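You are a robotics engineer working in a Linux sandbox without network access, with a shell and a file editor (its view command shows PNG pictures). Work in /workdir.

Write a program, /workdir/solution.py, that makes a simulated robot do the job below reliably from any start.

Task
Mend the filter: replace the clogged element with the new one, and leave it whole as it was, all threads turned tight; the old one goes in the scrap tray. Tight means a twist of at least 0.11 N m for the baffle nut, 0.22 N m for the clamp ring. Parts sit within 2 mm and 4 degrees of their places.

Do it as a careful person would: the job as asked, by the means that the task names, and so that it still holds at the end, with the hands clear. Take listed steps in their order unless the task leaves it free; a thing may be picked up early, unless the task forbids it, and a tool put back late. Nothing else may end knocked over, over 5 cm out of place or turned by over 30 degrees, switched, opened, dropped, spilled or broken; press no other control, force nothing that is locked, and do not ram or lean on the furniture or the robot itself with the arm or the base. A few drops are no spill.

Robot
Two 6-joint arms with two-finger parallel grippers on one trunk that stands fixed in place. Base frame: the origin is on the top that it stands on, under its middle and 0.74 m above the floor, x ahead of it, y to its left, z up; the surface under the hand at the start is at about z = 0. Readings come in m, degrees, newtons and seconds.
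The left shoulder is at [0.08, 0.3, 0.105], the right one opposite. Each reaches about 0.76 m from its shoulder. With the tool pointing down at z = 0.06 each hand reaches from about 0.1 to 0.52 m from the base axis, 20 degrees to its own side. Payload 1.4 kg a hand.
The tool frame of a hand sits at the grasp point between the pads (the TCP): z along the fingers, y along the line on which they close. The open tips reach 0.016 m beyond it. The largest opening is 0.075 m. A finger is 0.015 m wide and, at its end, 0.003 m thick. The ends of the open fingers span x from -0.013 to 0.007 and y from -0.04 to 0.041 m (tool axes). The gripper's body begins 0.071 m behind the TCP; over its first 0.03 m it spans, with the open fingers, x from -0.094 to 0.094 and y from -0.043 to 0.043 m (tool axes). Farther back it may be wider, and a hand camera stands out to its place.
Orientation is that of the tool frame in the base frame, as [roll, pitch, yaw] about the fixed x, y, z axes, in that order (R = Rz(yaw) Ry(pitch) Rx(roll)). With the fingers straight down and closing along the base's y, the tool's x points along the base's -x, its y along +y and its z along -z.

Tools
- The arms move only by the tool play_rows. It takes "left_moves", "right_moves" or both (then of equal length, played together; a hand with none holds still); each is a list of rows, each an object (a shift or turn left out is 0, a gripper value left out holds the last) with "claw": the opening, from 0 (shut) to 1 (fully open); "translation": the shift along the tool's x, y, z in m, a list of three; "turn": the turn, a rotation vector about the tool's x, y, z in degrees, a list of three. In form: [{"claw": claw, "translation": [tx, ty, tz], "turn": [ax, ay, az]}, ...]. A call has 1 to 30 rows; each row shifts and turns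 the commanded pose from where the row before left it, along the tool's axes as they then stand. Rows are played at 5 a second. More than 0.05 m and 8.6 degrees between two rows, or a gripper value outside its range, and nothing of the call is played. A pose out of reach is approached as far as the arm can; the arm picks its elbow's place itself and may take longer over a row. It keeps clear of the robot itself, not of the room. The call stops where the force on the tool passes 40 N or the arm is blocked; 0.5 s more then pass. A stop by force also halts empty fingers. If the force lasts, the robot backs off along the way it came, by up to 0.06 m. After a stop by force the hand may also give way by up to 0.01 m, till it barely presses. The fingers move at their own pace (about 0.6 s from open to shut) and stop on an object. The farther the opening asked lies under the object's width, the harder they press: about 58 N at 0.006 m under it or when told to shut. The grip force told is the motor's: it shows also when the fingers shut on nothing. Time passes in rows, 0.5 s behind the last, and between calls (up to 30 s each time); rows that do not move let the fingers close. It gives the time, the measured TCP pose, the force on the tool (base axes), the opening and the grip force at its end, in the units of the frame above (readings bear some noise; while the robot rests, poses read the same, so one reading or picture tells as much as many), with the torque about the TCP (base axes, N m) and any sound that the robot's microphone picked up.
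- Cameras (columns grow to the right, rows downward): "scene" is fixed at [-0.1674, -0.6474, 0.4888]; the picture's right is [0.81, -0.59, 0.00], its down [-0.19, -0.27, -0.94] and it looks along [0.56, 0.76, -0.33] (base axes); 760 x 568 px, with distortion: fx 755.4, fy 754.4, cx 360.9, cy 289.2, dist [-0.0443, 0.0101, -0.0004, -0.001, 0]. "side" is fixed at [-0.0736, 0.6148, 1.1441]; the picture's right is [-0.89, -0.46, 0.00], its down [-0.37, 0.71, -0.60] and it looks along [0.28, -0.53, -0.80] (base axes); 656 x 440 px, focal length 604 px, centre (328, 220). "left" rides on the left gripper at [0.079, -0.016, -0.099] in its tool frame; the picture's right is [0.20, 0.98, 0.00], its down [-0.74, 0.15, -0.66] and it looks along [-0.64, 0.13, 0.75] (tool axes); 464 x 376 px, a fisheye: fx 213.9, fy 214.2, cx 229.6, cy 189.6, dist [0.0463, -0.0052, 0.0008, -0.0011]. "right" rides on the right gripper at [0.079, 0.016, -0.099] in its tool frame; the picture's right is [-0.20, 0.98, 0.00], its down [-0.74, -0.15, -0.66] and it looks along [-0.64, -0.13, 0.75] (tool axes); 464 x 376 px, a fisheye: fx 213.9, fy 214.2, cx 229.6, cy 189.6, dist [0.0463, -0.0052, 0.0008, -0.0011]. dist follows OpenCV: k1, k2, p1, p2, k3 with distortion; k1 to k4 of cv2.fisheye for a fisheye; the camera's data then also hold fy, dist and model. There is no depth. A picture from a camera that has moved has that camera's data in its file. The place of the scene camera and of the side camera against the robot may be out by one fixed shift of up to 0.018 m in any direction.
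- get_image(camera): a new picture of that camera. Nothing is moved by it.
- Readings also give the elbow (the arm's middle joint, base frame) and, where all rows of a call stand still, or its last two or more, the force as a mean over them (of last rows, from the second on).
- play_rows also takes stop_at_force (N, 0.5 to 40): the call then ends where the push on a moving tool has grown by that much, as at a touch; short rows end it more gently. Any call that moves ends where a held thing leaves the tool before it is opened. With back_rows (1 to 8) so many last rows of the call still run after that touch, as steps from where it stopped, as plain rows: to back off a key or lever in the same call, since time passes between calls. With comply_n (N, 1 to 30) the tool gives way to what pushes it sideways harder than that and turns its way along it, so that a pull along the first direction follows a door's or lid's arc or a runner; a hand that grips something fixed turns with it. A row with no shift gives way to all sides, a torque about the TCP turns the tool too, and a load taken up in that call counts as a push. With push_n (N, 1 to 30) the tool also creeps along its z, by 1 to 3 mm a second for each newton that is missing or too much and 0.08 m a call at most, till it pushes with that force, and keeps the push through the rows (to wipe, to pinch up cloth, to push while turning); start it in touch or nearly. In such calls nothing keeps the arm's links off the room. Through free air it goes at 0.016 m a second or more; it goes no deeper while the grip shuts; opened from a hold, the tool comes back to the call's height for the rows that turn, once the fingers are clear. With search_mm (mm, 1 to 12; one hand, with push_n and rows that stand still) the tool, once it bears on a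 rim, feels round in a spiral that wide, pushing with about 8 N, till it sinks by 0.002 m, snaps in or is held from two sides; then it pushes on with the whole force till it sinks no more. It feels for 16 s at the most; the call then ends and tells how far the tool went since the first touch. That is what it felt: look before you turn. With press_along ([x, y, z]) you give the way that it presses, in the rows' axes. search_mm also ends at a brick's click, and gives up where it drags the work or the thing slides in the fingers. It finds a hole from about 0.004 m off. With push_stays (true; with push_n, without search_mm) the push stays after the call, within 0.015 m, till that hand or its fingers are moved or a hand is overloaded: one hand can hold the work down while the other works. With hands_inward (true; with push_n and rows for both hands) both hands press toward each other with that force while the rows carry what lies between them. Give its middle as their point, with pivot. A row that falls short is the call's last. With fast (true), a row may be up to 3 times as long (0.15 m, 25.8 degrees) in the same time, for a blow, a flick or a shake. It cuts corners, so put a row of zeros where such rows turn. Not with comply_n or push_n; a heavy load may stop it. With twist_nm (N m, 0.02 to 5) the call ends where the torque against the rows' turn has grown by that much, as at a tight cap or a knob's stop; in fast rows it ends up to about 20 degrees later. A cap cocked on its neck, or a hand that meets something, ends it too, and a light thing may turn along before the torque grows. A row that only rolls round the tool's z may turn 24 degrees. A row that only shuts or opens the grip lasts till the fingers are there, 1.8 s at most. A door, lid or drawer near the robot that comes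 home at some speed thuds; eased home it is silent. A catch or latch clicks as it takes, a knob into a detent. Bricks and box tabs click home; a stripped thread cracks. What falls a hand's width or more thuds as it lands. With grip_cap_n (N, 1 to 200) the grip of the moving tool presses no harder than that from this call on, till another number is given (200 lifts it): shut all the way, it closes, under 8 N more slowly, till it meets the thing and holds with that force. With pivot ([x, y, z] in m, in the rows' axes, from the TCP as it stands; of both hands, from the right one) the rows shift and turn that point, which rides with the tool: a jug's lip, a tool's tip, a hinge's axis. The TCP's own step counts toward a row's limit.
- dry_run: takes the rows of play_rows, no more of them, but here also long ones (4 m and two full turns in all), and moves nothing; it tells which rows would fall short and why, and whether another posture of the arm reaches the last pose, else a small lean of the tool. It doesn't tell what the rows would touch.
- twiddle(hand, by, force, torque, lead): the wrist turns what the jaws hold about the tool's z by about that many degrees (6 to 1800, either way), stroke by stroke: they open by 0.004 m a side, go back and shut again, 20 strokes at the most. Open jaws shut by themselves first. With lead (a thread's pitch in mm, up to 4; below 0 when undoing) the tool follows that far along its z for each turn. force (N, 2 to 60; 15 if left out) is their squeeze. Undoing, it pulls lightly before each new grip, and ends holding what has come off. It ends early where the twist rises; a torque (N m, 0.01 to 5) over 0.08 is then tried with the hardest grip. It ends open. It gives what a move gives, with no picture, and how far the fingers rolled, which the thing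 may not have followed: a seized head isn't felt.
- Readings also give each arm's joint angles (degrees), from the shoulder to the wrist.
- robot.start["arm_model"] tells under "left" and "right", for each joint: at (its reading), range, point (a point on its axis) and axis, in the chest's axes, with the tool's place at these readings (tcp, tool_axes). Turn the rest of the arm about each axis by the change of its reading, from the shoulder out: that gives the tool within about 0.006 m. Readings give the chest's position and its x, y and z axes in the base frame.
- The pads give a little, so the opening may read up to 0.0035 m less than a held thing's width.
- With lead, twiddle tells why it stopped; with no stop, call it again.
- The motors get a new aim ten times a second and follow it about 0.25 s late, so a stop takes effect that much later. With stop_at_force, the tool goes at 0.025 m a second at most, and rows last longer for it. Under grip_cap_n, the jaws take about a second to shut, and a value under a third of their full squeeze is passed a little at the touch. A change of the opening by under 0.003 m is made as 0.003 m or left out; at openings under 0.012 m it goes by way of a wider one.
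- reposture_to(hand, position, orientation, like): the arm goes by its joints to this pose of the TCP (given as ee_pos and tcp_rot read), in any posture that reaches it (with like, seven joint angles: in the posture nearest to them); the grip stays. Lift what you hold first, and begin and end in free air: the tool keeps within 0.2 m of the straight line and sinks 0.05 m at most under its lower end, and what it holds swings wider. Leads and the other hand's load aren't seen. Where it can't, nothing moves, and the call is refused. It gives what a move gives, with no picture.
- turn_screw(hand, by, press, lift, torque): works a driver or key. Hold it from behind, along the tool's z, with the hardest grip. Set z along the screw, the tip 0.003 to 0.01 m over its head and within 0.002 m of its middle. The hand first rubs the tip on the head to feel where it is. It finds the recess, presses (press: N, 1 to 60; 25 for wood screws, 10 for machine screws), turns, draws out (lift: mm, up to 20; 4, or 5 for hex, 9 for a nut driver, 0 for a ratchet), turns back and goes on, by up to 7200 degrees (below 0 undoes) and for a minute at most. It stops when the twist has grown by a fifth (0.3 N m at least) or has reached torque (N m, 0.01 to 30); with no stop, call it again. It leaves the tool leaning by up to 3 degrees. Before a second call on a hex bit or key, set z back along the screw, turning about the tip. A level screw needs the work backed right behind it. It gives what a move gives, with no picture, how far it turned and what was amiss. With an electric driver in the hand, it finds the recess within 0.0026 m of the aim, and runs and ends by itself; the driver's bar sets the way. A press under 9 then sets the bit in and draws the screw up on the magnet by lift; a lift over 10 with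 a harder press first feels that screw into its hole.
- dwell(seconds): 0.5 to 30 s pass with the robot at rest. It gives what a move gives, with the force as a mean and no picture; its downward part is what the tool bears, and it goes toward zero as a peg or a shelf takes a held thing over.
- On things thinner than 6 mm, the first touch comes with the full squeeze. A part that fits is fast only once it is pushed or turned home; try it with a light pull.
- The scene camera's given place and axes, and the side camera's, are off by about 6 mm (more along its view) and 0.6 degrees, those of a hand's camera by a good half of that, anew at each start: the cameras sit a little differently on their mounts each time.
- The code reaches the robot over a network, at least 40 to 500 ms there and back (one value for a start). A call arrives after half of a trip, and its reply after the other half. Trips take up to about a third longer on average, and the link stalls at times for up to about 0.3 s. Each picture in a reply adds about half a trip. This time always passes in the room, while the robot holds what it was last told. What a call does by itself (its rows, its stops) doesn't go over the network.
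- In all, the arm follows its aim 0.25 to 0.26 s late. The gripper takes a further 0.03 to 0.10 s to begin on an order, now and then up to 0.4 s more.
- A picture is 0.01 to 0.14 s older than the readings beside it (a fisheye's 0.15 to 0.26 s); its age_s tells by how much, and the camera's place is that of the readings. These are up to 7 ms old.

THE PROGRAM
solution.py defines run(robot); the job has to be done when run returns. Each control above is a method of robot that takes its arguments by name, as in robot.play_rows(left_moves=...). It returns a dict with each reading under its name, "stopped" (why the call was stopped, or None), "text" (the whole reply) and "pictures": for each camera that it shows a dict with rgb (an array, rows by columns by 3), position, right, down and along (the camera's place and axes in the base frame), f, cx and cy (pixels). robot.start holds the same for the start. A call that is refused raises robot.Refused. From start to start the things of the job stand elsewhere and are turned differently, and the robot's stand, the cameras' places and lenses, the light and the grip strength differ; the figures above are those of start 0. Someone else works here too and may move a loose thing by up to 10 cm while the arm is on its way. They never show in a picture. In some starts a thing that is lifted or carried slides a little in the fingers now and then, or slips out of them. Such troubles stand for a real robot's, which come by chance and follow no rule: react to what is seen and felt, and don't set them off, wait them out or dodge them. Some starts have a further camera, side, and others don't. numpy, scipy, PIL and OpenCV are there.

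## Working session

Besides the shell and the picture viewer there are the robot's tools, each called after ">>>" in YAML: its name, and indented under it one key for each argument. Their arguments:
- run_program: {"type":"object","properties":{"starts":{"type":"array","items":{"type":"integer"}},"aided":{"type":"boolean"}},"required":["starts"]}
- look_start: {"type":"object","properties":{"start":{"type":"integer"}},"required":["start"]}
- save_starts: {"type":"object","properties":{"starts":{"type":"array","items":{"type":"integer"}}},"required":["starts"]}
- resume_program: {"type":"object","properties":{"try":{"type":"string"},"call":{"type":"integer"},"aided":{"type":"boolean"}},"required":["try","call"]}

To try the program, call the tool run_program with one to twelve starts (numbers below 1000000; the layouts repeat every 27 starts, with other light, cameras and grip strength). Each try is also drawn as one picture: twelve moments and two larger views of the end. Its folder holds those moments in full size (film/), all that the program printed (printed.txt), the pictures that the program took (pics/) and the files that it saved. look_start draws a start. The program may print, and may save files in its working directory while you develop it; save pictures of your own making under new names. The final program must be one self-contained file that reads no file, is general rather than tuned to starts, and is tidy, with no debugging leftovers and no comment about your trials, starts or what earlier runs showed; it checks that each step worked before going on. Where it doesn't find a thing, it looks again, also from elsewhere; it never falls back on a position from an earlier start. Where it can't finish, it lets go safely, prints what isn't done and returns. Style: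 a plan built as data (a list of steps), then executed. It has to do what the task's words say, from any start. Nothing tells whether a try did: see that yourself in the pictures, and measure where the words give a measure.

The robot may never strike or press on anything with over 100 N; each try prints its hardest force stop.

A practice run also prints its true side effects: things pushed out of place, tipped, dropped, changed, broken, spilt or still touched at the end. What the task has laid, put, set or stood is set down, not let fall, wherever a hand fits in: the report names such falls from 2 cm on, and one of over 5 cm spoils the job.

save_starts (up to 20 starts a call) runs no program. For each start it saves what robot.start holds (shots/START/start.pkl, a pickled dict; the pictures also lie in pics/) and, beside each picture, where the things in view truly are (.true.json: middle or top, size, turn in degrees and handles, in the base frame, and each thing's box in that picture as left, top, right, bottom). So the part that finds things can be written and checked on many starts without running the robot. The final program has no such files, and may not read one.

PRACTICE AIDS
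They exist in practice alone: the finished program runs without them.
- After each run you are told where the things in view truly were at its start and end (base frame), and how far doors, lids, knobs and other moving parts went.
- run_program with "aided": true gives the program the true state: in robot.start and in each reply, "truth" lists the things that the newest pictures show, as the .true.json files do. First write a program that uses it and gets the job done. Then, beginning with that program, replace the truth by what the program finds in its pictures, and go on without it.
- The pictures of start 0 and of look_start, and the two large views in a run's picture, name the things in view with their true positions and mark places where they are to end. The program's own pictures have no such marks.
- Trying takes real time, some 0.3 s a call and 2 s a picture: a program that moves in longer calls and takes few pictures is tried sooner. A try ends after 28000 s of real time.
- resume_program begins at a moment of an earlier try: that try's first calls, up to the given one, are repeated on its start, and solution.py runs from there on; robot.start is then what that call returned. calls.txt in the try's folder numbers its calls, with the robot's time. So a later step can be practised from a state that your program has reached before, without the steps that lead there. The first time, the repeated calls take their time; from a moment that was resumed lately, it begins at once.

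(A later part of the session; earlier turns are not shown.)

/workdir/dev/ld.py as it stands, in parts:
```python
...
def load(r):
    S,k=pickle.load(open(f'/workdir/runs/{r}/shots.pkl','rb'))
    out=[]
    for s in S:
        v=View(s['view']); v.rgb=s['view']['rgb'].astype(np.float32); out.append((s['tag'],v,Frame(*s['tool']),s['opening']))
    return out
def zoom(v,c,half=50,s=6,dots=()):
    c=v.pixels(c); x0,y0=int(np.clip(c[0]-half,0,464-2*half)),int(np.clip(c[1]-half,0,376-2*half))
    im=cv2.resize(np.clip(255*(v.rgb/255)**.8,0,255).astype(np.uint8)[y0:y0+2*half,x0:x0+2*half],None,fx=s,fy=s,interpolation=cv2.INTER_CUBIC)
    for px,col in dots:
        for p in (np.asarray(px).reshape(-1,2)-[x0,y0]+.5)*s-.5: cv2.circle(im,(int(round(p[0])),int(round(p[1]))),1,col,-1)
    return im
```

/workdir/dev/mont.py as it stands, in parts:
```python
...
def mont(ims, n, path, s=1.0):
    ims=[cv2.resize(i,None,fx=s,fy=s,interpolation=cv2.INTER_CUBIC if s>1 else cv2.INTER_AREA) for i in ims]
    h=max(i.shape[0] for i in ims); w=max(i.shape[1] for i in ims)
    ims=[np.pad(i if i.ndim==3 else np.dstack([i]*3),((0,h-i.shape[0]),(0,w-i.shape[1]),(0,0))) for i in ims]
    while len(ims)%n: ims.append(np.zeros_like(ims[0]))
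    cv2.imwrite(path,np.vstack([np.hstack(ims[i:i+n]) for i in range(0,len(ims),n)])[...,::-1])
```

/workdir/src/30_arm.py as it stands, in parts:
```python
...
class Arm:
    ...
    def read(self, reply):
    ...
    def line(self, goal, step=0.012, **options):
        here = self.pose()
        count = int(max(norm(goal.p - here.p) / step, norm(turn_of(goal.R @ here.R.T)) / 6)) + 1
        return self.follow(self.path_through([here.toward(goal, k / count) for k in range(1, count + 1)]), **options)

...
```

```bash
cd /workdir && for i in 6 7 8 9 10 11 12 13 14; do echo "### e$i"; cat dev/e$i.py; done; cat dev/off.py dev/ld.py dev/shots.py dev/mont.py
```

```text
### e6
def tr(a, names):
    T = truth(a.robot, a.side)
    print('    truth', [(n[:6], (np.array(T[n]['centre'])*1e3).tolist(), T[n]['yaw'], T[n]['tilt']) for n in names if n in T])
def run(robot):
    robot = Counted(robot)
    a, site = prep(robot); F = site.p
    ckpt(robot, 'prep', (a, site))
    lo, hi = sorted([-50 * a.inward, -125 * a.inward])
    def at(roll, z, lean=-18): return a.stance(F + [0, 0, z], lean, roll, .008)
    a.line(at(-90 * a.inward, .105, 0)); fix(a, site)
    a.line(at(-90 * a.inward, .09)); a.line(at(lo, .08)); fix(a, site, 'above')
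    z = .060
    a.line(at(lo, z), step=.004)
    fix(a, site, 'ring')
    for k in range(30):
        a.claw(0, 30)
        rolls = np.linspace(lo, hi, 13)[1:]
        if k == 0:
            for r in lo + np.arange(1, 12):
                a.follow(a.path_through([at(r, z)]), learn=False); show(a, 'crack', at(r, z))
            rolls = rolls[2:]
        a.follow(a.path_through([at(r, z + .002 * (r - lo) / 360) for r in rolls]), learn=False)
        z += .002 * (hi - lo) / 360
        if k >= 11:
            z0 = a.pose().p[2]
            a.line(at(hi, z + .008), learn=False); show(a, 'pull', at(hi, z)); rise = a.pose().p[2] - z0
            tr(a, ['clamp ring', 'filter bowl'])
            a.line(at(hi, z), learn=False)
            print(k, 'rise', rise)
            if rise > .005: break
        a.claw(OPEN)
        a.follow(a.path_through([at(r, z) for r in rolls[::-1]] + [at(lo, z)]))
    a.claw(OPEN); tr(a, ['clamp ring', 'filter bowl']); fix(a, site, 'off')
    a.line(at(hi, .1)); fix(a, site, 'up')
    a.line(a.stance(F + [0, 0, .12], 3, 0)); fix(a, site, 'up')
    ckpt(robot, 'ringoff', (a, site))
    save(F=F)
### e7
def run(robot):
    robot, (a, site) = restore(robot, '/workdir/runs/010_start0/ck_ringoff.pkl'); F = site.p
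    def at(P, z, lean=22, roll=0, depth=0): return a.stance(P + [0, 0, z], lean, roll, depth)
    a.line(at(F, .125)); fix(a, site, 'pre')
    a.line(at(F, .100), step=.006); a.settle(at(F, .100)); a.claw(0, 20); show(a, 'grip', at(F, .1)); fix(a, site, 'held')
    a.line(at(F, .175), step=.006); show(a, 'lifted', at(F, .175)); tr(a, ['clamp ring', 'filter bowl']); fix(a, site, 'lifted')
    P = np.array([.25, -.25, 0])
    a.line(at(P, .175)); a.line(at(P, .065)); keep(a, a.look(), 'over'); tr(a, ['clamp ring', 'filter bowl'])
    for z in (.055, .052, .049, .046):
        a.line(at(P, z), step=.003); show(a, 'down', at(P, z)); tr(a, ['clamp ring', 'filter bowl'])
    a.claw(OPEN); keep(a, a.look(), 'parked'); tr(a, ['clamp ring', 'filter bowl'])
    a.line(at(P, .14)); keep(a, a.look(), 'parked2')
    a.line(at(F, .14, 35)); fix(a, site, 'inside')
    a.line(at(F, .12, 0)); fix(a, site, 'inside')
    ckpt(robot, 'bowloff', (a, site))
    z = .106; lo, hi = -90, 90
    a.follow(a.path_through([at(F, .12, 0, r) for r in np.linspace(0, lo, 10)])); a.claw(.046)
    a.line(at(F, z, 0, lo), step=.004); fix(a, site, 'nut')
    for k in range(14):
        a.claw(0, 20); show(a, 'grip', at(F, z, 0, lo))
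        rolls = np.linspace(lo, hi, 25)[1:]
        a.follow(a.path_through([at(F, z + .001 * (r - lo) / 360, 0, r) for r in rolls]), learn=False)
        z += .0005
        z0 = a.pose().p[2]
        a.line(at(F, z + .008, 0, hi), learn=False); rise = a.pose().p[2] - z0
        print(k, 'rise', rise); tr(a, ['baffle nut', 'clogged element'])
        if rise > .005: break
        a.line(at(F, z, 0, hi), learn=False)
        a.claw(.046)
        a.follow(a.path_through([at(F, z, 0, r) for r in rolls[::-1]] + [at(F, z, 0, lo)]))
    a.line(at(F, .135, 0, hi), step=.004); fix(a, site, 'nutoff'); tr(a, ['baffle nut', 'clogged element'])
    ckpt(robot, 'nutoff', (a, site))
    save(F=F)
### e8
def run(robot):
    robot, (a, site) = restore(robot, '/workdir/runs/011_start0/ck_nutoff.pkl'); F = site.p
    def at(P, z, lean=22, roll=0, depth=0): return a.stance(P + [0, 0, z], lean, roll, depth)
    def dry(goal):
        rows = [r for r, _ in a.rows([a.joints(goal)])]
        st = a.chain.pose(a.command).inverse() @ a.chain.pose(a.joints(goal))
        r = robot.dry_run(**{a.side + '_moves': [{'translation': st.p.tolist(), 'turn': turn_of(st.R).tolist()}]})
        print('DRY', list(r), r['text'][:600])
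    N = np.array([.30, -.36, 0])
    a.line(at(F, .14, 0, 90)); a.line(at(F, .14, 0, 0)); a.line(at(N, .15, 0)); a.line(at(N, .04, 0))
    dry(at(np.array([.22, -.32, 0]), .05)); dry(at(np.array([.0, -.02, 0]), .05, 0)); dry(at(N, .02, 0))
    keep(a, a.look(), 'nut over'); tr(a, ['baffle nut'])
    for z in (.022, .018, .015):
        a.line(at(N, z, 0), step=.003); show(a, 'down', at(N, z)); tr(a, ['baffle nut'])
    a.claw(.05); a.line(at(N, .06, 0)); keep(a, a.look(), 'nut parked'); tr(a, ['baffle nut'])
    a.line(at(N, .16, 15)); a.line(at(F, .16, 15)); a.line(at(F, .12, 15)); fix(a, site, 'element')
    a.line(at(F, .083, 15), step=.006); a.settle(at(F, .083, 15)); a.claw(0, 15); show(a, 'grip', at(F, .083, 15)); fix(a, site, 'el held')
    a.line(at(F, .11, 15), step=.004); show(a, 'lift', at(F, .11, 15)); tr(a, ['clogged element'])
    a.line(at(F, .16, 15), step=.006); fix(a, site, 'el up'); tr(a, ['clogged element'])
    E = np.array([.36, -.28, 0])
    a.line(at(E, .16, 15)); a.line(at(E, .04, 15)); a.line(at(E, .027, 15), step=.003); a.claw(.05); a.line(at(E, .07, 15)); keep(a, a.look(), 'el parked'); tr(a, ['clogged element'])
    a.line(at(E, .16, 15)); a.line(at(F, .16, 15)); a.claw(OPEN)
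    a.line(at(F, .105, 0)); fix(a, site, 'stem')
    a.line(at(F, .085, 30)); fix(a, site, 'stem')
    a.line(at(F, .1, 45)); fix(a, site, 'stem')
    a.line(at(F, .12, 15)); fix(a, site, 'stem')
    ckpt(robot, 'bare', (a, site))
    save(F=F)
### e9
def run(robot):
    robot, (a, site) = restore(robot, '/workdir/runs/012_start0/ck_bare.pkl'); F = site.p
    def at(P, z, lean=15, roll=0, depth=0): return a.stance(P * [1, 1, 0] + [0, 0, z], lean, roll, depth)
    def pick(part, P, z, lean, force):
        P = np.array(P); a.line(at(P, .15, 15)); a.claw(.05); a.line(at(P, z + .035, lean))
        v = a.look(); keep(a, v, 'pick'); f, q = part.fit(v, Frame(P), (8, 8, 0, 0, 0, 0), a.hand_solids(), (10, 5, 3, 2)); print('seen', f.p * 1e3, q)
        a.line(at(f.p, z, lean), step=.005); a.settle(at(f.p, z, lean))
        v = a.look(); keep(a, v, 'pick2'); f, q = part.fit(v, f, (8, 8, 0, 0, 0, 0), a.hand_solids()); print('seen', f.p * 1e3, q)
        a.claw(0, force); show(a, 'grip', at(f.p, z, lean))
        v = a.look(); keep(a, v, 'pick3'); f, q = part.fit(v, f, (8, 8, 0, 0, 0, 0), a.hand_solids()); h = a.pose().inverse() @ f; print('held', h.p * 1e3, q)
        a.line(at(f.p, .15, lean) if lean else at(f.p, .135, lean)); return h
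    h = pick(NEW, [.388, -.193, .018], .028, 15, 15)
    def carry(h, off, z, lean, roll=0):
        T = at(F, z, lean, roll); return T.shifted(F + off + [0, 0, z] - T.place(h.p))
    a.line(carry(h, 0, .135, 15)); a.line(carry(h, 0, .124, 15)); fix(a, site, 'el over'); tr(a, ['new element']); print(a.pose().place(h.p) * 1e3)
    off = np.array([.003, 0, 0])
    for z in (.12, .10, .085, .078, .074, .071):
        a.line(carry(h, off, z, 15), step=.004); print('el', a.pose().place(h.p) * 1e3, a.reply['right_contact_force']); tr(a, ['new element'])
    a.claw(.05); tr(a, ['new element']); a.line(at(F, .15)); fix(a, site, 'el on')
    h = pick(NUT, [.300, -.357, .0075], .018, 0, 20)
    a.line(carry(h, 0, .125, 0)); a.line(carry(h, 0, .114, 0)); fix(a, site, 'nut over'); tr(a, ['baffle nut']); print(a.pose().place(h.p) * 1e3)
    ckpt(robot, 'nutover', (a, site, h))
    for d in (5, 4, 3, 2, 1):
        off = np.array([d * MM, 0, 0])
        a.line(carry(h, off, .112, 0), step=.004); a.settle(carry(h, off, .112, 0)); print('offset', d, a.pose().place(h.p) * 1e3); tr(a, ['baffle nut'])
        a.line(carry(h, off, .100, 0), step=.002, learn=False); print('   down', a.pose().place(h.p) * 1e3, a.reply['right_contact_force'], a.reply['stopped']); tr(a, ['baffle nut'])
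        a.line(carry(h, off, .114, 0), step=.004, learn=False)
    save(F=F)
### e10
def run(robot):
    robot, (a, site, h) = restore(robot, '/workdir/runs/013_start0/ck_nutover.pkl'); F = site.p
    def at(P, z, lean=15, roll=0, depth=0): return a.stance(P * [1, 1, 0] + [0, 0, z], lean, roll, depth)
    def carry(h, off, z, lean, roll=0):
        T = at(F, z, lean, roll); return T.shifted(F + off + [0, 0, z] - T.place(h.p))
    a.follow(a.path_through([carry(h, 0, .114, 0, r) for r in np.linspace(0, 90, 13)])); a.settle(carry(h, 0, .113, 0, 90))
    a.line(carry(h, 0, .101, 0, 90), step=.002, learn=False); show(a, 'in'); tr(a, ['baffle nut'])
    z = .101
    rolls = np.linspace(90, -90, 25)[1:]
    for k in range(14):
        ok = a.follow(a.path_through([carry(h, 0, z + .001 * (r - 90) / 360, 0, r) for r in rolls]), learn=False, twist_nm=.08); z -= .0005
        show(a, f'stroke {k}'); tr(a, ['baffle nut'])
        if not ok: print(a.reply['text'][-700:]); break
        a.claw(.046)
        if k == 0: h = Frame([0, 0, .009]); z = .103
        a.follow(a.path_through([carry(h, 0, z, 0, r) for r in rolls[::-1]] + [carry(h, 0, z, 0, 90)]))
        if k == 9: ckpt(robot, 'nutnear', (a, site, h, z))
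        a.claw(0, 20)
    a.claw(.046); a.relax(); tr(a, ['baffle nut'])
    a.follow(a.path_through([carry(h, 0, z, 0, r) for r in np.linspace(a.q[5] * 0 + wrap(bearing(-a.pose().R[:, 0]) - bearing(F - a.shoulder)), 40, 20)]))
    ckpt(robot, 'nutseat', (a, site, h, z))
    a.claw(0, 60)
    for r in np.arange(38, -30, -2):
        a.follow(a.path_through([carry(h, 0, z, 0, r)]), learn=False); T = truth(robot, a.side)
        print(r, round(wrap(bearing(-a.pose().R[:, 0]) - bearing(F - a.shoulder)), 2), 'lag', (a.command - a.motors)[5].round(2) if a.command is not None else None, 'tq', a.reply['right_torque'][2], T['baffle nut']['yaw'], [v for k, v in a.reply.items() if k not in robot.start and k != 'truth'], a.reply['stopped'])
    print(a.reply['text'])
    save(F=F)
### e11
def run(robot):
    robot, (a, site, h, z) = restore(robot, '/workdir/runs/014_start0/ck_nutseat.pkl'); F = site.p
    a.band[5], a.droop[5] = .92, .1
    def at(P, z, lean=15, roll=0, depth=0): return a.stance(P * [1, 1, 0] + [0, 0, z], lean, roll, depth)
    def roll(): return wrap(bearing(-a.pose().R[:, 0]) - bearing(F - a.shoulder))
    def orbit(r1, z, step=7.5):
        r0 = roll(); n = int(abs(r1 - r0) / step) + 1
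        return a.follow(a.path_through([at(F, z + .009, 0, r) for r in np.linspace(r0, r1, n + 1)[1:]]), learn=False)
    z = .102
    for k in range(12):
        orbit(90, z); a.claw(0, 6); z -= .0005
        for r in (45, 0, -45, -90):
            orbit(r, z); lag = (a.command - a.motors)[5]
            if k > 5: show(a, f'stroke {k} {r}'); tr(a, ['baffle nut'])
        a.claw(.046)
        if k == 6: ckpt(robot, 'nutnear', (a, site, h, z))
        if k == 9: break
    orbit(40, z)
    ckpt(robot, 'nutseat', (a, site, h, z))
    a.claw(0, 60)
    for r in np.arange(38, -10, -2):
        a.follow(a.path_through([at(F, z + .009, 0, r)]), learn=False); T = truth(robot, a.side)
        print(r, round(roll(), 2), 'lag', (a.command - a.motors).round(2) if a.command is not None else None, 'tq', a.reply['right_torque'][2], T['baffle nut']['yaw'], [k for k, v in a.reply.items() if k not in robot.start and k != 'truth' and 'allow' not in k], a.reply['stopped'])
    save(F=F)
### e12
def run(robot):
    robot, (a, site) = restore(robot, '/workdir/runs/018_start0/ck_lifted.pkl'); F = site.p
    def at(P, z, lean=15, roll=0, depth=0): return a.stance(P * [1, 1, 0] + [0, 0, z], lean, roll, depth)
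    def carry(h, off, z, lean, roll=0):
        T = at(F, z, lean, roll); return T.shifted(F + off + [0, 0, z] - T.place(h.p))
    def roll(): return wrap(bearing(-a.pose().R[:, 0]) - bearing(F - a.shoulder))
    L = 12; h = Frame([.0012, 0, -.0005])
    a.line(carry(h, 0, .168, L)); fix(a, site, 'over'); tr(a, ['filter bowl', 'clamp ring']); print(a.pose().place(h.p) * 1e3)
    if a.opening < .04: print('lost'); return save(F=F)
    a.settle(carry(h, 0, .168, L)); a.line(carry(h, 0, .114, L), step=.005); fix(a, site, 'low'); tr(a, ['filter bowl', 'clamp ring']); print(a.pose().place(h.p) * 1e3)
    ckpt(robot, 'bowlover', (a, site, h))
    for d in (6, 4, 3, 2, 1, 0):
        off = np.array([d * MM, 0, 0])
        a.line(carry(h, off, .114, L), step=.004); a.settle(carry(h, off, .114, L)); print('offset', d, a.pose().place(h.p) * 1e3); tr(a, ['filter bowl', 'clamp ring'])
        a.line(carry(h, off, .094, L), step=.003, learn=False); print('   down', a.pose().place(h.p) * 1e3, a.reply['right_contact_force'], a.reply['stopped']); tr(a, ['filter bowl', 'clamp ring'])
        if d: a.line(carry(h, off, .116, L), step=.004, learn=False)
    a.claw(OPEN); fix(a, site, 'placed'); tr(a, ['filter bowl', 'clamp ring'])
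    def ring(roll, z, lean=-18): return a.stance(F + [0, 0, z], lean, roll, .008)
    a.line(ring(-90, .105, 0)); a.line(ring(-90, .09)); a.line(ring(-50, .08)); fix(a, site, 'above'); z = .066
    a.line(ring(-50, z), step=.004)
    ckpt(robot, 'ringon', (a, site))
    for k in range(18):
        a.claw(0, 8); rolls = np.linspace(-50, -125, 11)[1:]
        a.follow(a.path_through([ring(r, z - .002) for r in rolls]), learn=False); z -= .002 * 75 / 360; tq = a.reply['right_torque'][2]
        print(k, tq, a.opening, end=''); tr(a, ['clamp ring', 'filter bowl'])
        a.claw(OPEN)
        a.follow(a.path_through([ring(r, z) for r in rolls[::-1]] + [ring(-50, z)]), learn=False)
        if tq > .2: break
    ckpt(robot, 'ringseat', (a, site))
    a.claw(0, 60)
    for r in np.arange(-53, -110, -3):
        a.follow(a.path_through([ring(r, z)]), learn=False); T = truth(robot, a.side)
        print(r, round(roll(), 2), 'tq', a.reply['right_torque'], T['clamp ring']['yaw'], T['clamp ring']['centre'][2], [k for k, v in a.reply.items() if k not in robot.start and k != 'truth' and 'allow' not in k], a.reply['stopped'])
    save(F=F)
### e13
def run(robot):
    robot, (a, site, h, z) = restore(robot, '/workdir/runs/015_start0/ck_nutseat.pkl'); F = site.p
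    def at(P, z, lean=15, roll=0, depth=0): return a.stance(P * [1, 1, 0] + [0, 0, z], lean, roll, depth)
    a.claw(OPEN); a.line(at(F, .16)); P = np.array([.2546, -.246, .01]); L = 12
    a.line(at(P, .16, L)); a.line(at(P, .11, L)); a.line(at(P, .047, L), step=.006)
    a.claw(0, 50); show(a, 'gripped')
    for z in np.r_[np.arange(.055, .18, .02), .175, .17, .175, .17]:
        a.line(at(P, z, L)); show(a, 'lift'); tr(a, ['filter bowl', 'clamp ring'])
        if a.opening < .04: break
    ckpt(robot, 'lifted', (a, site))
### e14
def run(robot):
    robot, (a, site) = restore(robot, '/workdir/runs/010_start0/ck_prep.pkl'); F = site.p
    a.band, a.droop = FRICTION.copy(), DROOP.copy()
    rng = np.random.default_rng(0); log = []
    def at(P, z, lean=15, roll=0, depth=0): return a.stance(P * [1, 1, 0] + [0, 0, z], lean, roll, depth)
    def rec(tag, goal): log.append((tag, a.command.copy(), a.motors.copy(), a.joints(goal), a.pose().p - goal.p, a.reply['time_s']))
    P = np.array([.28, -.22, 0])
    a.line(at(F, .18)); a.line(at(P, .18))
    for k in range(24):
        goal = at(P + rng.uniform(-.03, .03, 3), .11, 5, rng.uniform(-30, 30))
        a.line(goal.shifted([0, 0, .03]), learn=False)
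        a.line(goal, learn=False, step=.012 if k % 2 else .005); rec('line', goal)
        a.read(robot.dwell(seconds=.5)); rec('dwell', goal)
        if k < 6: a.read(robot.dwell(seconds=1)); rec('dwell2', goal)
        for j in range(3):
            a.line(goal, learn=False, lead=(1, .9, .8)[k % 3]); rec('trim', goal)
            a.read(robot.dwell(seconds=.5)); rec('tdwell', goal)
    pickle.dump(log, open('log.pkl', 'wb'))
    a.line(at(P, .18)); out = []
    for k in range(150):
        r, hd, z, lean, roll = rng.uniform(.1, .3), rng.uniform(-10, 110), rng.uniform(.02, .12), rng.uniform(-25, 45), rng.uniform(-110, 110)
        goal = a.stance(a.around(r, hd, z), lean, roll); q = a.joints(goal)
        if not a.chain.allows(q, 3): continue
        up = a.joints(a.stance(a.around(r, hd, z + .0), lean, roll))
        st = a.chain.pose(a.command).inverse() @ a.chain.pose(q)
        rp = robot.dry_run(right_moves=[{'translation': st.p.tolist(), 'turn': turn_of(st.R).tolist()}])
        out.append((q, rp['text']))
    pickle.dump(out, open('dry.pkl', 'wb'))
import pickle,glob,numpy as np
G={'__name__':'sol'}
exec(''.join(open(f).read() for f in sorted(glob.glob('/workdir/src/*.py'))),globals())
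np.set_printoptions(linewidth=200, precision=2, suppress=True)
class R:
    def __init__(s,n): s.start=pickle.load(open(f'/workdir/shots/{n}/start.pkl','rb'))
exec(open('/workdir/dev/off.py').read())
import sys; sys.path.insert(0,'/workdir/dev')
from mont import mont
def load(r):
    S,k=pickle.load(open(f'/workdir/runs/{r}/shots.pkl','rb'))
    out=[]
    for s in S:
        v=View(s['view']); v.rgb=s['view']['rgb'].astype(np.float32); out.append((s['tag'],v,Frame(*s['tool']),s['opening']))
    return out
def zoom(v,c,half=50,s=6,dots=()):
    c=v.pixels(c); x0,y0=int(np.clip(c[0]-half,0,464-2*half)),int(np.clip(c[1]-half,0,376-2*half))
    im=cv2.resize(np.clip(255*(v.rgb/255)**.8,0,255).astype(np.uint8)[y0:y0+2*half,x0:x0+2*half],None,fx=s,fy=s,interpolation=cv2.INTER_CUBIC)
    for px,col in dots:
        for p in (np.asarray(px).reshape(-1,2)-[x0,y0]+.5)*s-.5: cv2.circle(im,(int(round(p[0])),int(round(p[1]))),1,col,-1)
    return im
import pickle,sys,numpy as np
sys.path.insert(0,'/workdir/dev')
from mont import mont
S,k=pickle.load(open(sys.argv[1]+'/shots.pkl','rb'))
sel=eval('S['+sys.argv[2]+']') if len(sys.argv)>2 else S
print([s['tag'] for s in sel])
mont([s['view']['rgb'] for s in sel],int(sys.argv[3]) if len(sys.argv)>3 else 3,'/workdir/v/m.png',float(sys.argv[4]) if len(sys.argv)>4 else 1)
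import numpy as np, cv2
def mont(ims, n, path, s=1.0):
    ims=[cv2.resize(i,None,fx=s,fy=s,interpolation=cv2.INTER_CUBIC if s>1 else cv2.INTER_AREA) for i in ims]
    h=max(i.shape[0] for i in ims); w=max(i.shape[1] for i in ims)
    ims=[np.pad(i if i.ndim==3 else np.dstack([i]*3),((0,h-i.shape[0]),(0,w-i.shape[1]),(0,0))) for i in ims]
    while len(ims)%n: ims.append(np.zeros_like(ims[0]))
    cv2.imwrite(path,np.vstack([np.hstack(ims[i:i+n]) for i in range(0,len(ims),n)])[...,::-1])
```

View /workdir/start0/pics/000_scene.png

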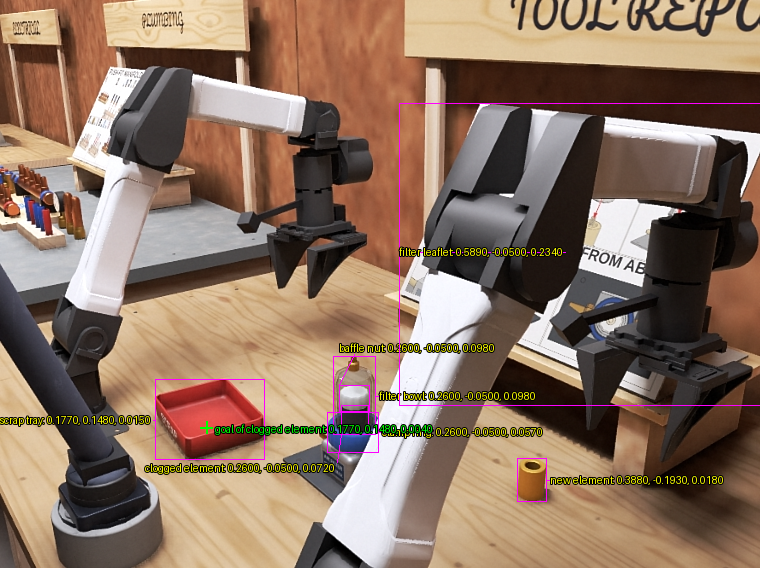

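View /workdir/start0/pics/000_side.png

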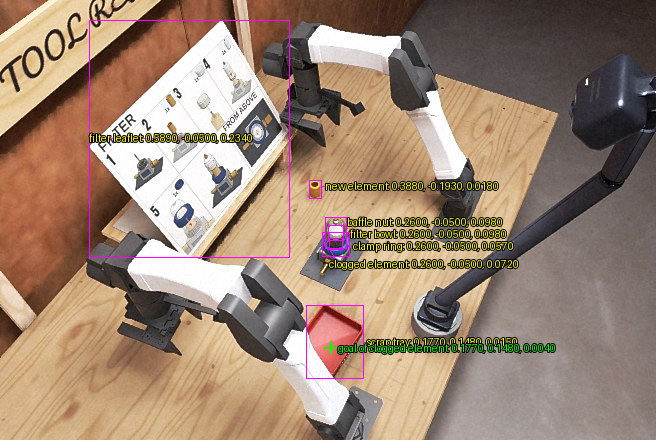

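```bash
cd /workdir && cat > dev/lay.py <<'EOF'
import json,glob,pickle,numpy as np
for n in range(27):
    T={}
    for f in glob.glob(f'/workdir/shots/{n}/pics/*.true.json'):
        d=json.load(open(f))
        for t in (d if isinstance(d,list) else d.get('things',d)): T[t['name']]=t
    s=pickle.load(open(f'/workdir/shots/{n}/start.pkl','rb'))
    c=lambda k:[int(round(x*1e3)) for x in T[k]['centre'][:2]] if k in T else None
    print(n,'F',c('clamp ring'),'new',c('new element'),'tray',c('scrap tray'),T['scrap tray'].get('yaw'),'leaf',c('filter leaflet'),T.get('filter leaflet',{}).get('yaw'),'L',np.round(np.array(s['left_ee_pos'])*1e3),'R',np.round(np.array(s['right_ee_pos'])*1e3), list(s['pictures']))
print(T['scrap tray']); print(T['filter bowl']); print(T['filter leaflet'])
EOF
python3 dev/lay.py; python3 - <<'EOF'
import pickle
s=pickle.load(open('/workdir/shots/0/start.pkl','rb'))
print(s['arm_model']['right']); print([k for k in s])
EOF
```

```text
0 F [260, -50] new [388, -193] tray [177, 148] -95.0 leaf [589, -50] -90.0 L [398. 293. 106.] R [ 398. -293.  121.] ['scene', 'right', 'left', 'side']
1 F [260, 100] new [339, -25] tray [270, 277] -96.0 leaf [589, 100] -90.0 L [398. 293. 108.] R [ 398. -294.  121.] ['scene', 'right', 'left', 'side']
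2 F [260, 0] new [128, 24] tray [241, 210] -63.0 leaf [589, 0] -90.0 L [398. 293. 113.] R [ 398. -294.  122.] ['scene', 'right', 'left', 'side']
3 F [260, 0] new [145, -58] tray [185, 177] -101.0 leaf [589, 0] -90.0 L [398. 293. 112.] R [ 399. -293.  121.] ['scene', 'right', 'left', 'side']
4 F [260, 50] new [375, 122] tray [311, 309] -101.0 leaf [589, 50] -90.0 L [398. 294. 108.] R [ 399. -293.  121.] ['scene', 'right', 'left', 'side']
5 F [260, -50] new [302, -174] tray [245, 244] -74.0 leaf [589, -50] -90.0 L [398. 293. 112.] R [ 398. -293.  121.] ['scene', 'right', 'left', 'side']
6 F [210, -50] new [329, -84] tray [198, 204] -108.0 leaf [547, -48] -89.0 L [398. 293. 120.] R [ 387. -220.  127.] ['scene', 'right', 'left', 'side']
7 F [260, 100] new [393, 47] tray [265, 334] -76.0 leaf [582, 102] -89.0 L [397. 294. 109.] R [ 399. -294.  121.] ['scene', 'right', 'left', 'side']
8 F [210, -50] new [283, -56] tray [170, 135] -81.0 leaf [544, -43] -90.0 L [399. 293. 110.] R [ 390. -221.  131.] ['scene', 'right', 'left', 'side']
9 F [160, 100] new [272, 36] tray [264, 360] -108.0 leaf [485, 100] -90.0 L [307. 293. 125.] R [ 398. -294.  123.] ['scene', 'right', 'left', 'side']
10 F [210, 0] new [306, -29] tray [316, 154] -70.0 leaf [539, 0] -90.0 L [398. 292. 105.] R [ 399. -294.  121.] ['scene', 'right', 'left', 'side']
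11 F [260, -50] new [227, -166] tray [362, 213] -102.0 leaf [589, -50] -90.0 L [398. 294. 113.] R [ 398. -293.  121.] ['scene', 'right', 'left', 'side']
12 F [260, -100] new [228, -220] tray [187, 150] -63.0 leaf [589, -100] -90.0 L [398. 293. 113.] R [ 398. -293.  121.] ['scene', 'right', 'left', 'side']
13 F [160, 0] new [52, -63] tray [260, 214] -94.0 leaf [489, 0] -90.0 L [398. 293. 115.] R [ 398. -294.  123.] ['scene', 'right', 'left', 'side']
14 F [160, 0] new [259, -147] tray [257, 254] -115.0 leaf [481, -1] -91.0 L [398. 293. 116.] R [ 398. -293.  123.] ['scene', 'right', 'left', 'side']
15 F [260, 0] new [172, -125] tray [249, 193] -128.0 leaf [589, 0] -90.0 L [399. 293. 112.] R [ 398. -293.  121.] ['scene', 'right', 'left', 'side']
16 F [260, 50] new [172, 129] tray [256, 331] -101.0 leaf [589, 50] -90.0 L [398. 294. 113.] R [ 398. -293.  121.] ['scene', 'right', 'left', 'side']
17 F [260, 0] new [73, -113] tray [321, 176] -101.0 leaf [589, 0] -90.0 L [398. 292. 111.] R [ 399. -294.  121.] ['scene', 'right', 'left', 'side']
18 F [260, -100] new [254, -261] tray [329, 112] -108.0 leaf [589, -100] -90.0 L [398. 293. 113.] R [ 399. -294.  122.] ['scene', 'right', 'left', 'side']
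19 F [260, 0] new [188, -82] tray [324, 229] -98.0 leaf [589, 0] -90.0 L [399. 293. 114.] R [ 398. -295.  122.] ['scene', 'right', 'left', 'side']
20 F [210, -50] new [301, -194] tray [212, 191] -108.0 leaf [541, -50] -89.0 L [398. 293. 124.] R [ 386. -221.  130.] ['scene', 'right', 'left', 'side']
21 F [260, 0] new [207, -168] tray [255, 262] -74.0 leaf [589, 0] -90.0 L [399. 293. 114.] R [ 398. -294.  122.] ['scene', 'right', 'left', 'side']
22 F [260, 50] new [217, -105] tray [297, 346] -79.0 leaf [589, 50] -90.0 L [398. 292. 117.] R [ 398. -293.  124.] ['scene', 'right', 'left', 'side']
23 F [210, 0] new [255, -118] tray [314, 169] -60.0 leaf [539, 0] -90.0 L [398. 293. 111.] R [ 399. -294.  122.] ['scene', 'right', 'left', 'side']
24 F [260, 0] new [269, -206] tray [254, 175] -98.0 leaf [589, 0] -90.0 L [398. 294. 112.] R [ 399. -294.  121.] ['scene', 'right', 'left', 'side']
25 F [260, 0] new [53, 103] tray [347, 215] -51.0 leaf [578, -1] -90.0 L [399. 293. 113.] R [ 399. -293.  122.] ['scene', 'right', 'left', 'side']
26 F [260, 50] new [373, -48] tray [238, 254] -75.0 leaf [589, 50] -90.0 L [399. 293. 112.] R [ 399. -293.  121.] ['scene', 'right', 'left', 'side']
{'name': 'scrap tray', 'centre': [0.238, 0.254, 0.015], 'size': [0.13, 0.1, 0.03], 'yaw': -75.0, 'tilt': 0, 'foot_top_z': [0.0, 0.03], 'box': [124, -58, 346, 25]}
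{'name': 'filter bowl', 'centre': [0.26, 0.05, 0.098], 'size': [0.05, 0.05, 0.094], 'yaw': -90.0, 'tilt': 0, 'foot_top_z': [0.051, 0.145]}
{'name': 'filter leaflet', 'centre': [0.589, 0.05, 0.234], 'size': [0.42, 0.193, 0.265], 'yaw': -90.0, 'tilt': 0, 'foot_top_z': [0.101, 0.366], 'box': [-25, 181, 198, 443]}
{'at': [0.58, 25.98, 0.0, 73.8, 81.43, 89.05, 1.13], 'range': [[-148.0, 173.0], [-88.0, 118.0], [0.0, 0.0], [2.0, 175.0], [-88.0, 88.0], [2.0, 178.0], [-118.0, 118.0]], 'point': [[0.06, -0.3, -0.0409], [0.08, -0.2998, 0.0], [0.08, -0.2998, 0.0], [0.1956, -0.2986, 0.2374], [0.4473, -0.296, 0.2548], [0.4852, -0.2957, 0.18], [0.4449, -0.2955, 0.1456]], 'axis': [[0.0, 0.0, 1.0], [-0.0102, 0.9999, 0.0], [0.0, 0.0, 0.0], [-0.0102, 0.9999, 0.0], [-0.0102, 0.9999, 0.0], [-0.9997, -0.0102, 0.0212], [-0.0213, 0.0164, -0.9996]], 'slides': [False, False, False, False, False, False, False], 'tcp': [0.3982, -0.2929, 0.0156], 'tool_axes': [[-0.9997, 0.0095, 0.0215], [0.0099, 0.9998, 0.0162], [-0.0213, 0.0164, -0.9996]]}
['stopped', 'text', 'time_s', 'left_ee_pos', 'left_tcp_rot', 'left_contact_force', 'left_torque', 'left_opening', 'left_finger_force', 'left_joint angles', 'left_elbow', 'right_ee_pos', 'right_tcp_rot', 'right_contact_force', 'right_torque', 'right_opening', 'right_finger_force', 'right_joint angles', 'right_elbow', 'chest position', 'chest axes', 'pictures', 'arm_model']
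```

```bash
cd /workdir && python3 - <<'EOF'
import sys; sys.path.insert(0,'dev')
from mont import mont
import pickle
ims=[]
for n in (7,4,26,13,25,2):
    s=pickle.load(open(f'shots/{n}/start.pkl','rb'))
    ims.append(s['pictures']['scene']['rgb'])
mont(ims,3,'v/m.png',0.8)
EOF
```

```text
(no output)
```

View /workdir/v/m.png

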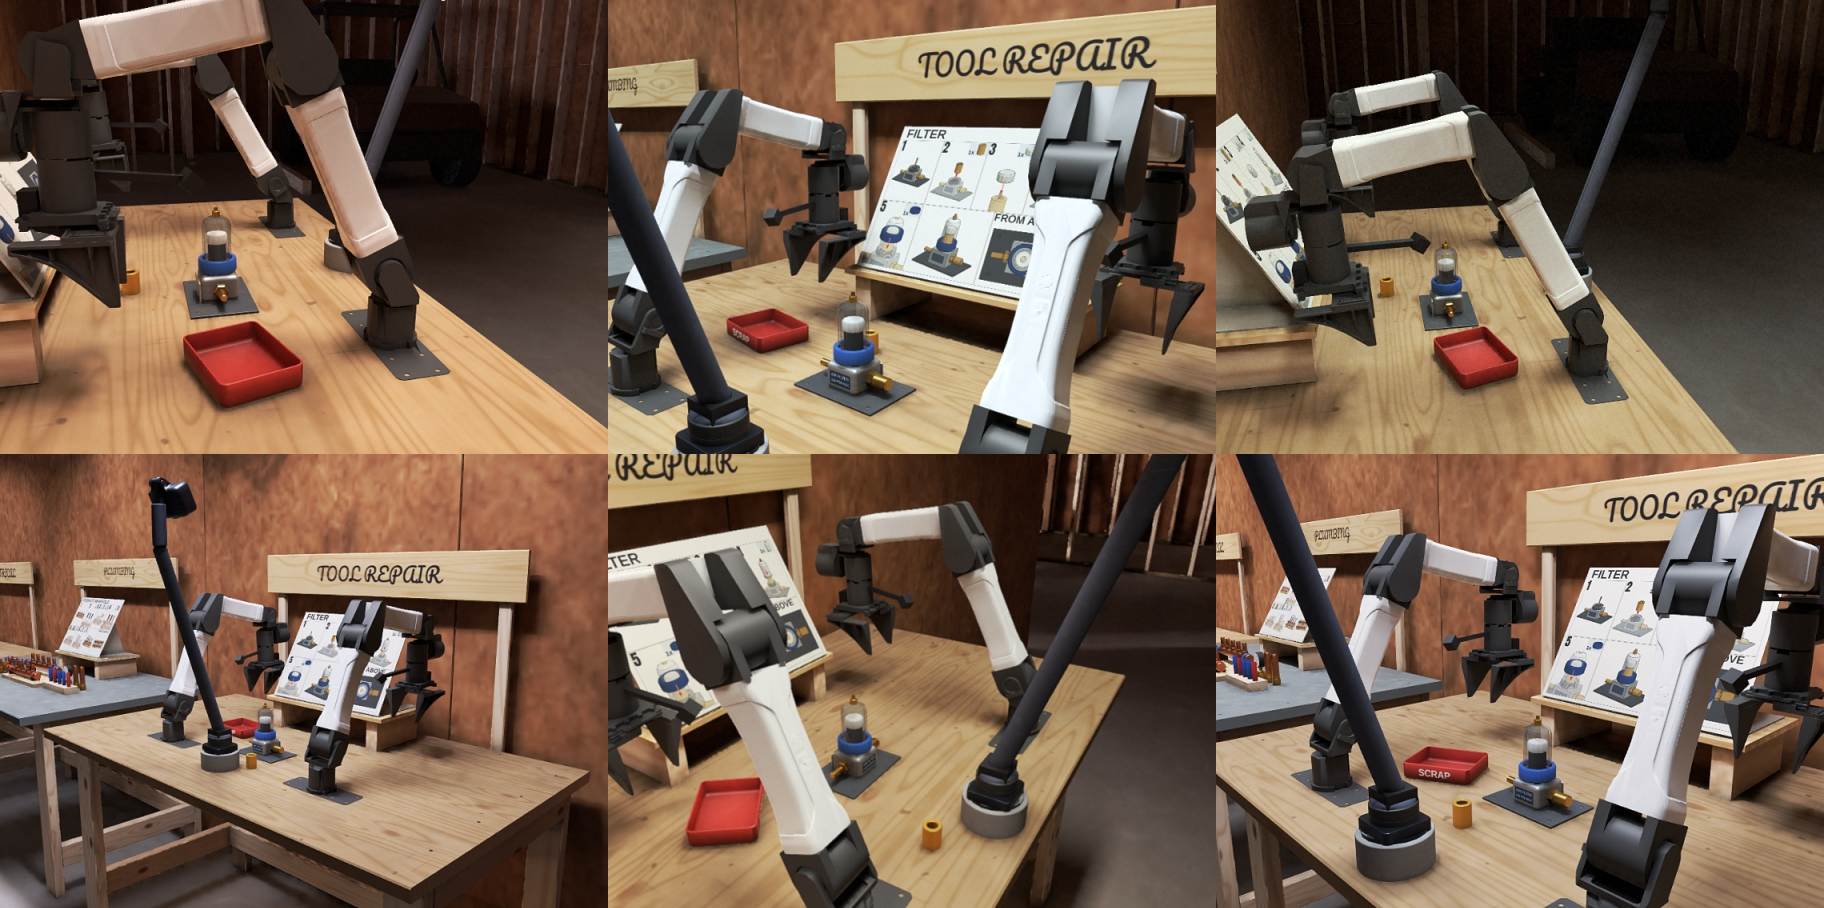

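```bash
cd /workdir && cat > dev/shelf.py <<'EOF'
import sys; sys.path.insert(0,'dev')
from mont import mont
import pickle,numpy as np,cv2,itertools
def proj(p,P):
    R=np.array([p['right'],p['down'],p['along']]); t=-R@np.array(p['position'])
    K=np.array([[p['f'],0,p['cx']],[0,p.get('fy',p['f']),p['cy']],[0,0,1]])
    return cv2.projectPoints(np.array(P,float),cv2.Rodrigues(R)[0],t,K,np.array(p.get('dist',[0]*5),float))[0][:,0]
ims=[]
for n,cam,L in ((4,'scene',(589,50)),(13,'scene',(489,0)),(0,'side',(589,-50)),(2,'scene',(589,0)),(0,'scene',(589,-50)),(26,'scene',(589,50))):
    s=pickle.load(open(f'shots/{n}/start.pkl','rb')); p=s['pictures'][cam]
    im=cv2.resize(p['rgb'],None,fx=2,fy=2)
    xs,ys,zs=(L[0]-120,L[0]+120),(L[1]-225,L[1]+225),(0,100)
    C=list(itertools.product(xs,ys,zs)); px=proj(p,np.array(C)/1e3)*2
    for i,j in itertools.combinations(range(8),2):
        if sum(a!=b for a,b in zip(C[i],C[j]))==1: cv2.line(im,tuple(px[i].astype(int)),tuple(px[j].astype(int)),(0,255,0),1)
    c=px.mean(0); x0=int(np.clip(c[0]-330,0,im.shape[1]-660)); y0=int(np.clip(c[1]-250,0,im.shape[0]-500))
    ims.append(im[y0:y0+500,x0:x0+660])
mont(ims,3,'v/m.png',1)
EOF
python3 dev/shelf.py
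```

```text
(no output)
```

View /workdir/v/m.png

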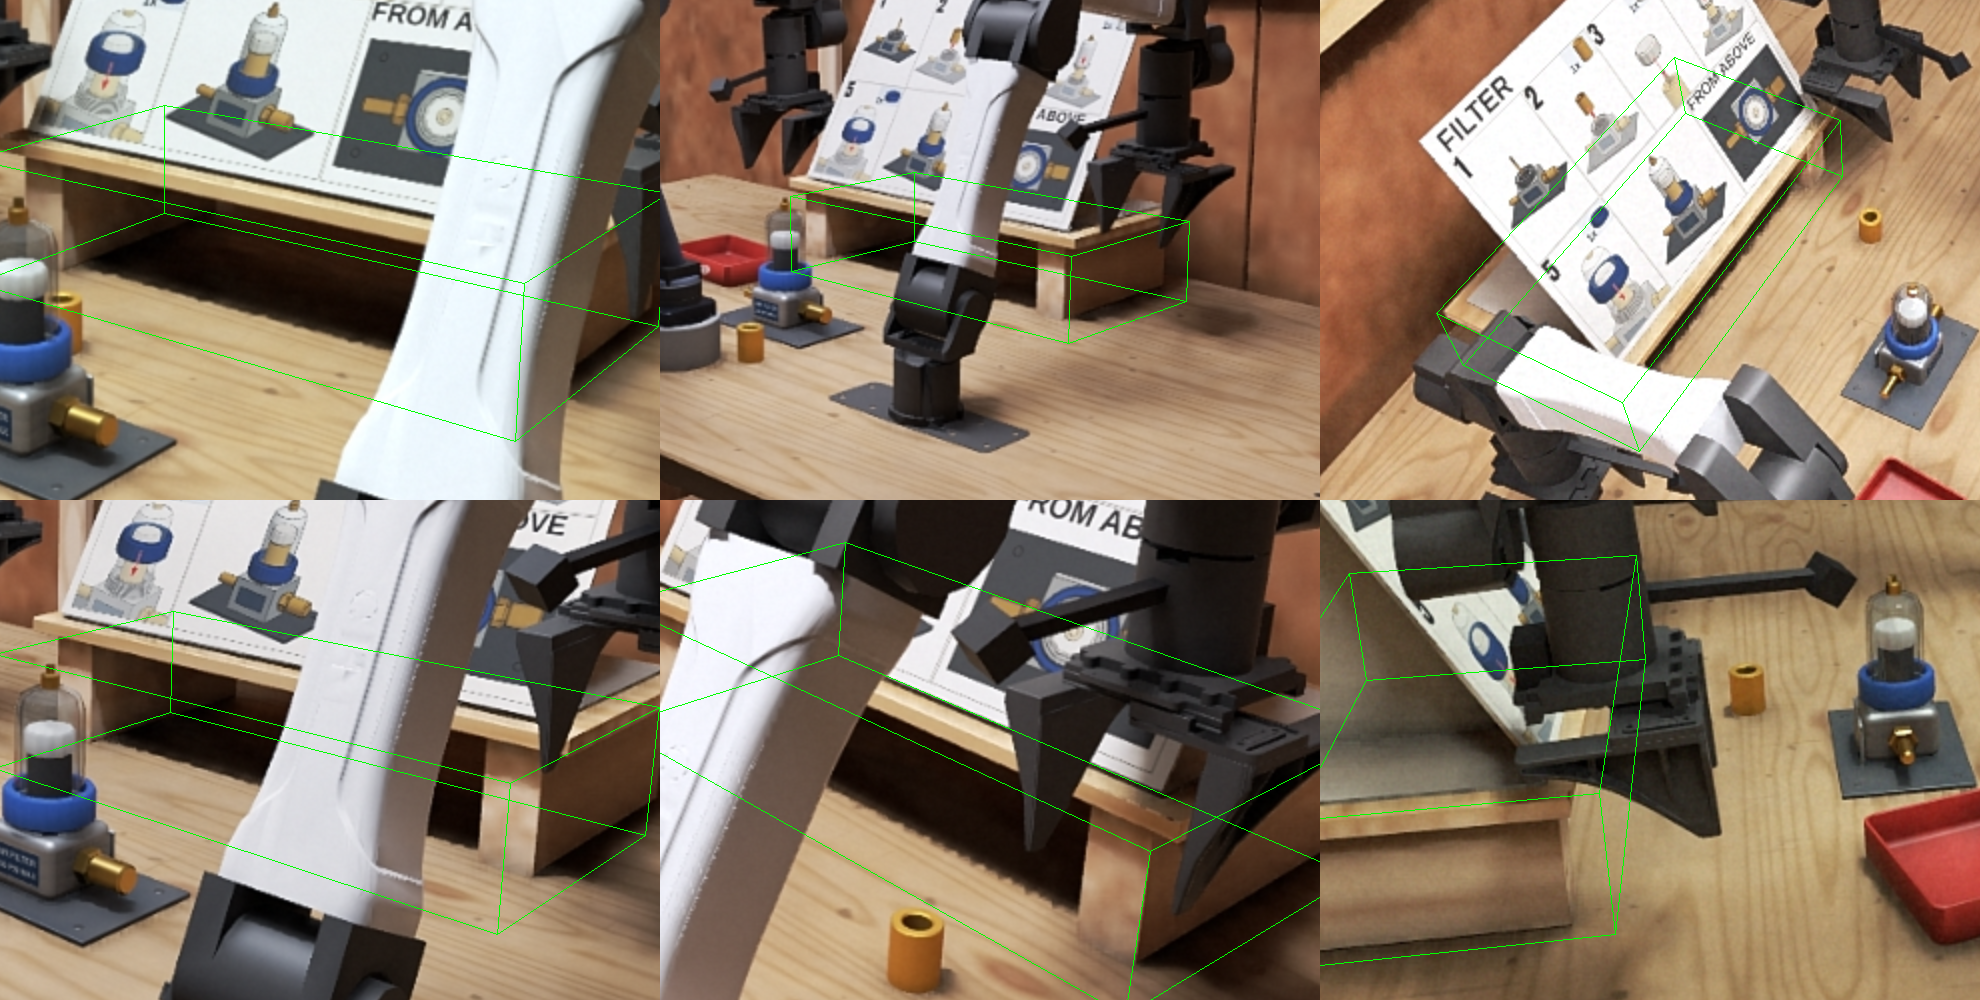

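```bash
cd /workdir && python3 - <<'EOF'
exec(open('dev/ld.py').read())
for r in ('011_start0','012_start0','013_start0','016_start0','019_start0','020_start0'):
    print(r,[(i,s[0]) for i,s in enumerate(load(r))])
A=load('011_start0');B=load('012_start0');C=load('013_start0');D=load('019_start0')
g=lambda L,t,k=0:[s for s in L if s[0]==t][k][1]
ims=[zoom(g(A,'pre'),[.26,-.05,.1],80,3),zoom(g(A,'parked2'),[.256,-.245,.05],80,3),zoom(g(A,'lifted'),[.26,-.05,.17],80,3),zoom(g(B,'nut parked'),[.3,-.357,.01],40,6),
 zoom(g(B,'el parked'),[.361,-.278,.02],40,6),zoom(g(C,'pick'),[.388,-.193,.02],40,6),zoom(g(C,'pick',1),[.3,-.357,.01],40,6),np.clip(D[0][1].rgb,0,255).astype(np.uint8)]
mont(ims,4,'v/m.png')
EOF
grep -h -i "allow" runs/014_start0/printed.txt | tail -2 | cut -c1-600
```

```text
011_start0 [(0, 'pre'), (1, 'held'), (2, 'lifted'), (3, 'over'), (4, 'parked'), (5, 'parked2'), (6, 'inside'), (7, 'inside'), (8, 'nut'), (9, 'nutoff')]
012_start0 [(0, 'nut over'), (1, 'nut parked'), (2, 'element'), (3, 'el held'), (4, 'el up'), (5, 'el parked'), (6, 'stem'), (7, 'stem'), (8, 'stem'), (9, 'stem')]
013_start0 [(0, 'pick'), (1, 'pick2'), (2, 'pick3'), (3, 'el over'), (4, 'el on'), (5, 'pick'), (6, 'pick2'), (7, 'pick3'), (8, 'nut over')]
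016_start0 [(0, 'pick'), (1, 'held'), (2, 'over'), (3, 'low'), (4, 'placed'), (5, 'above')]
019_start0 [(0, 'pick'), (1, 'held'), (2, 'lifted'), (3, 'over'), (4, 'low'), (5, 'placed'), (6, 'above')]
020_start0 [(0, 'over'), (1, 'low'), (2, 'placed'), (3, 'above')]
right joints allow a turn about the tool's z of: [200.0, -40.0]
right joints allow a turn about the tool's z of: [90.0, -150.0]
```

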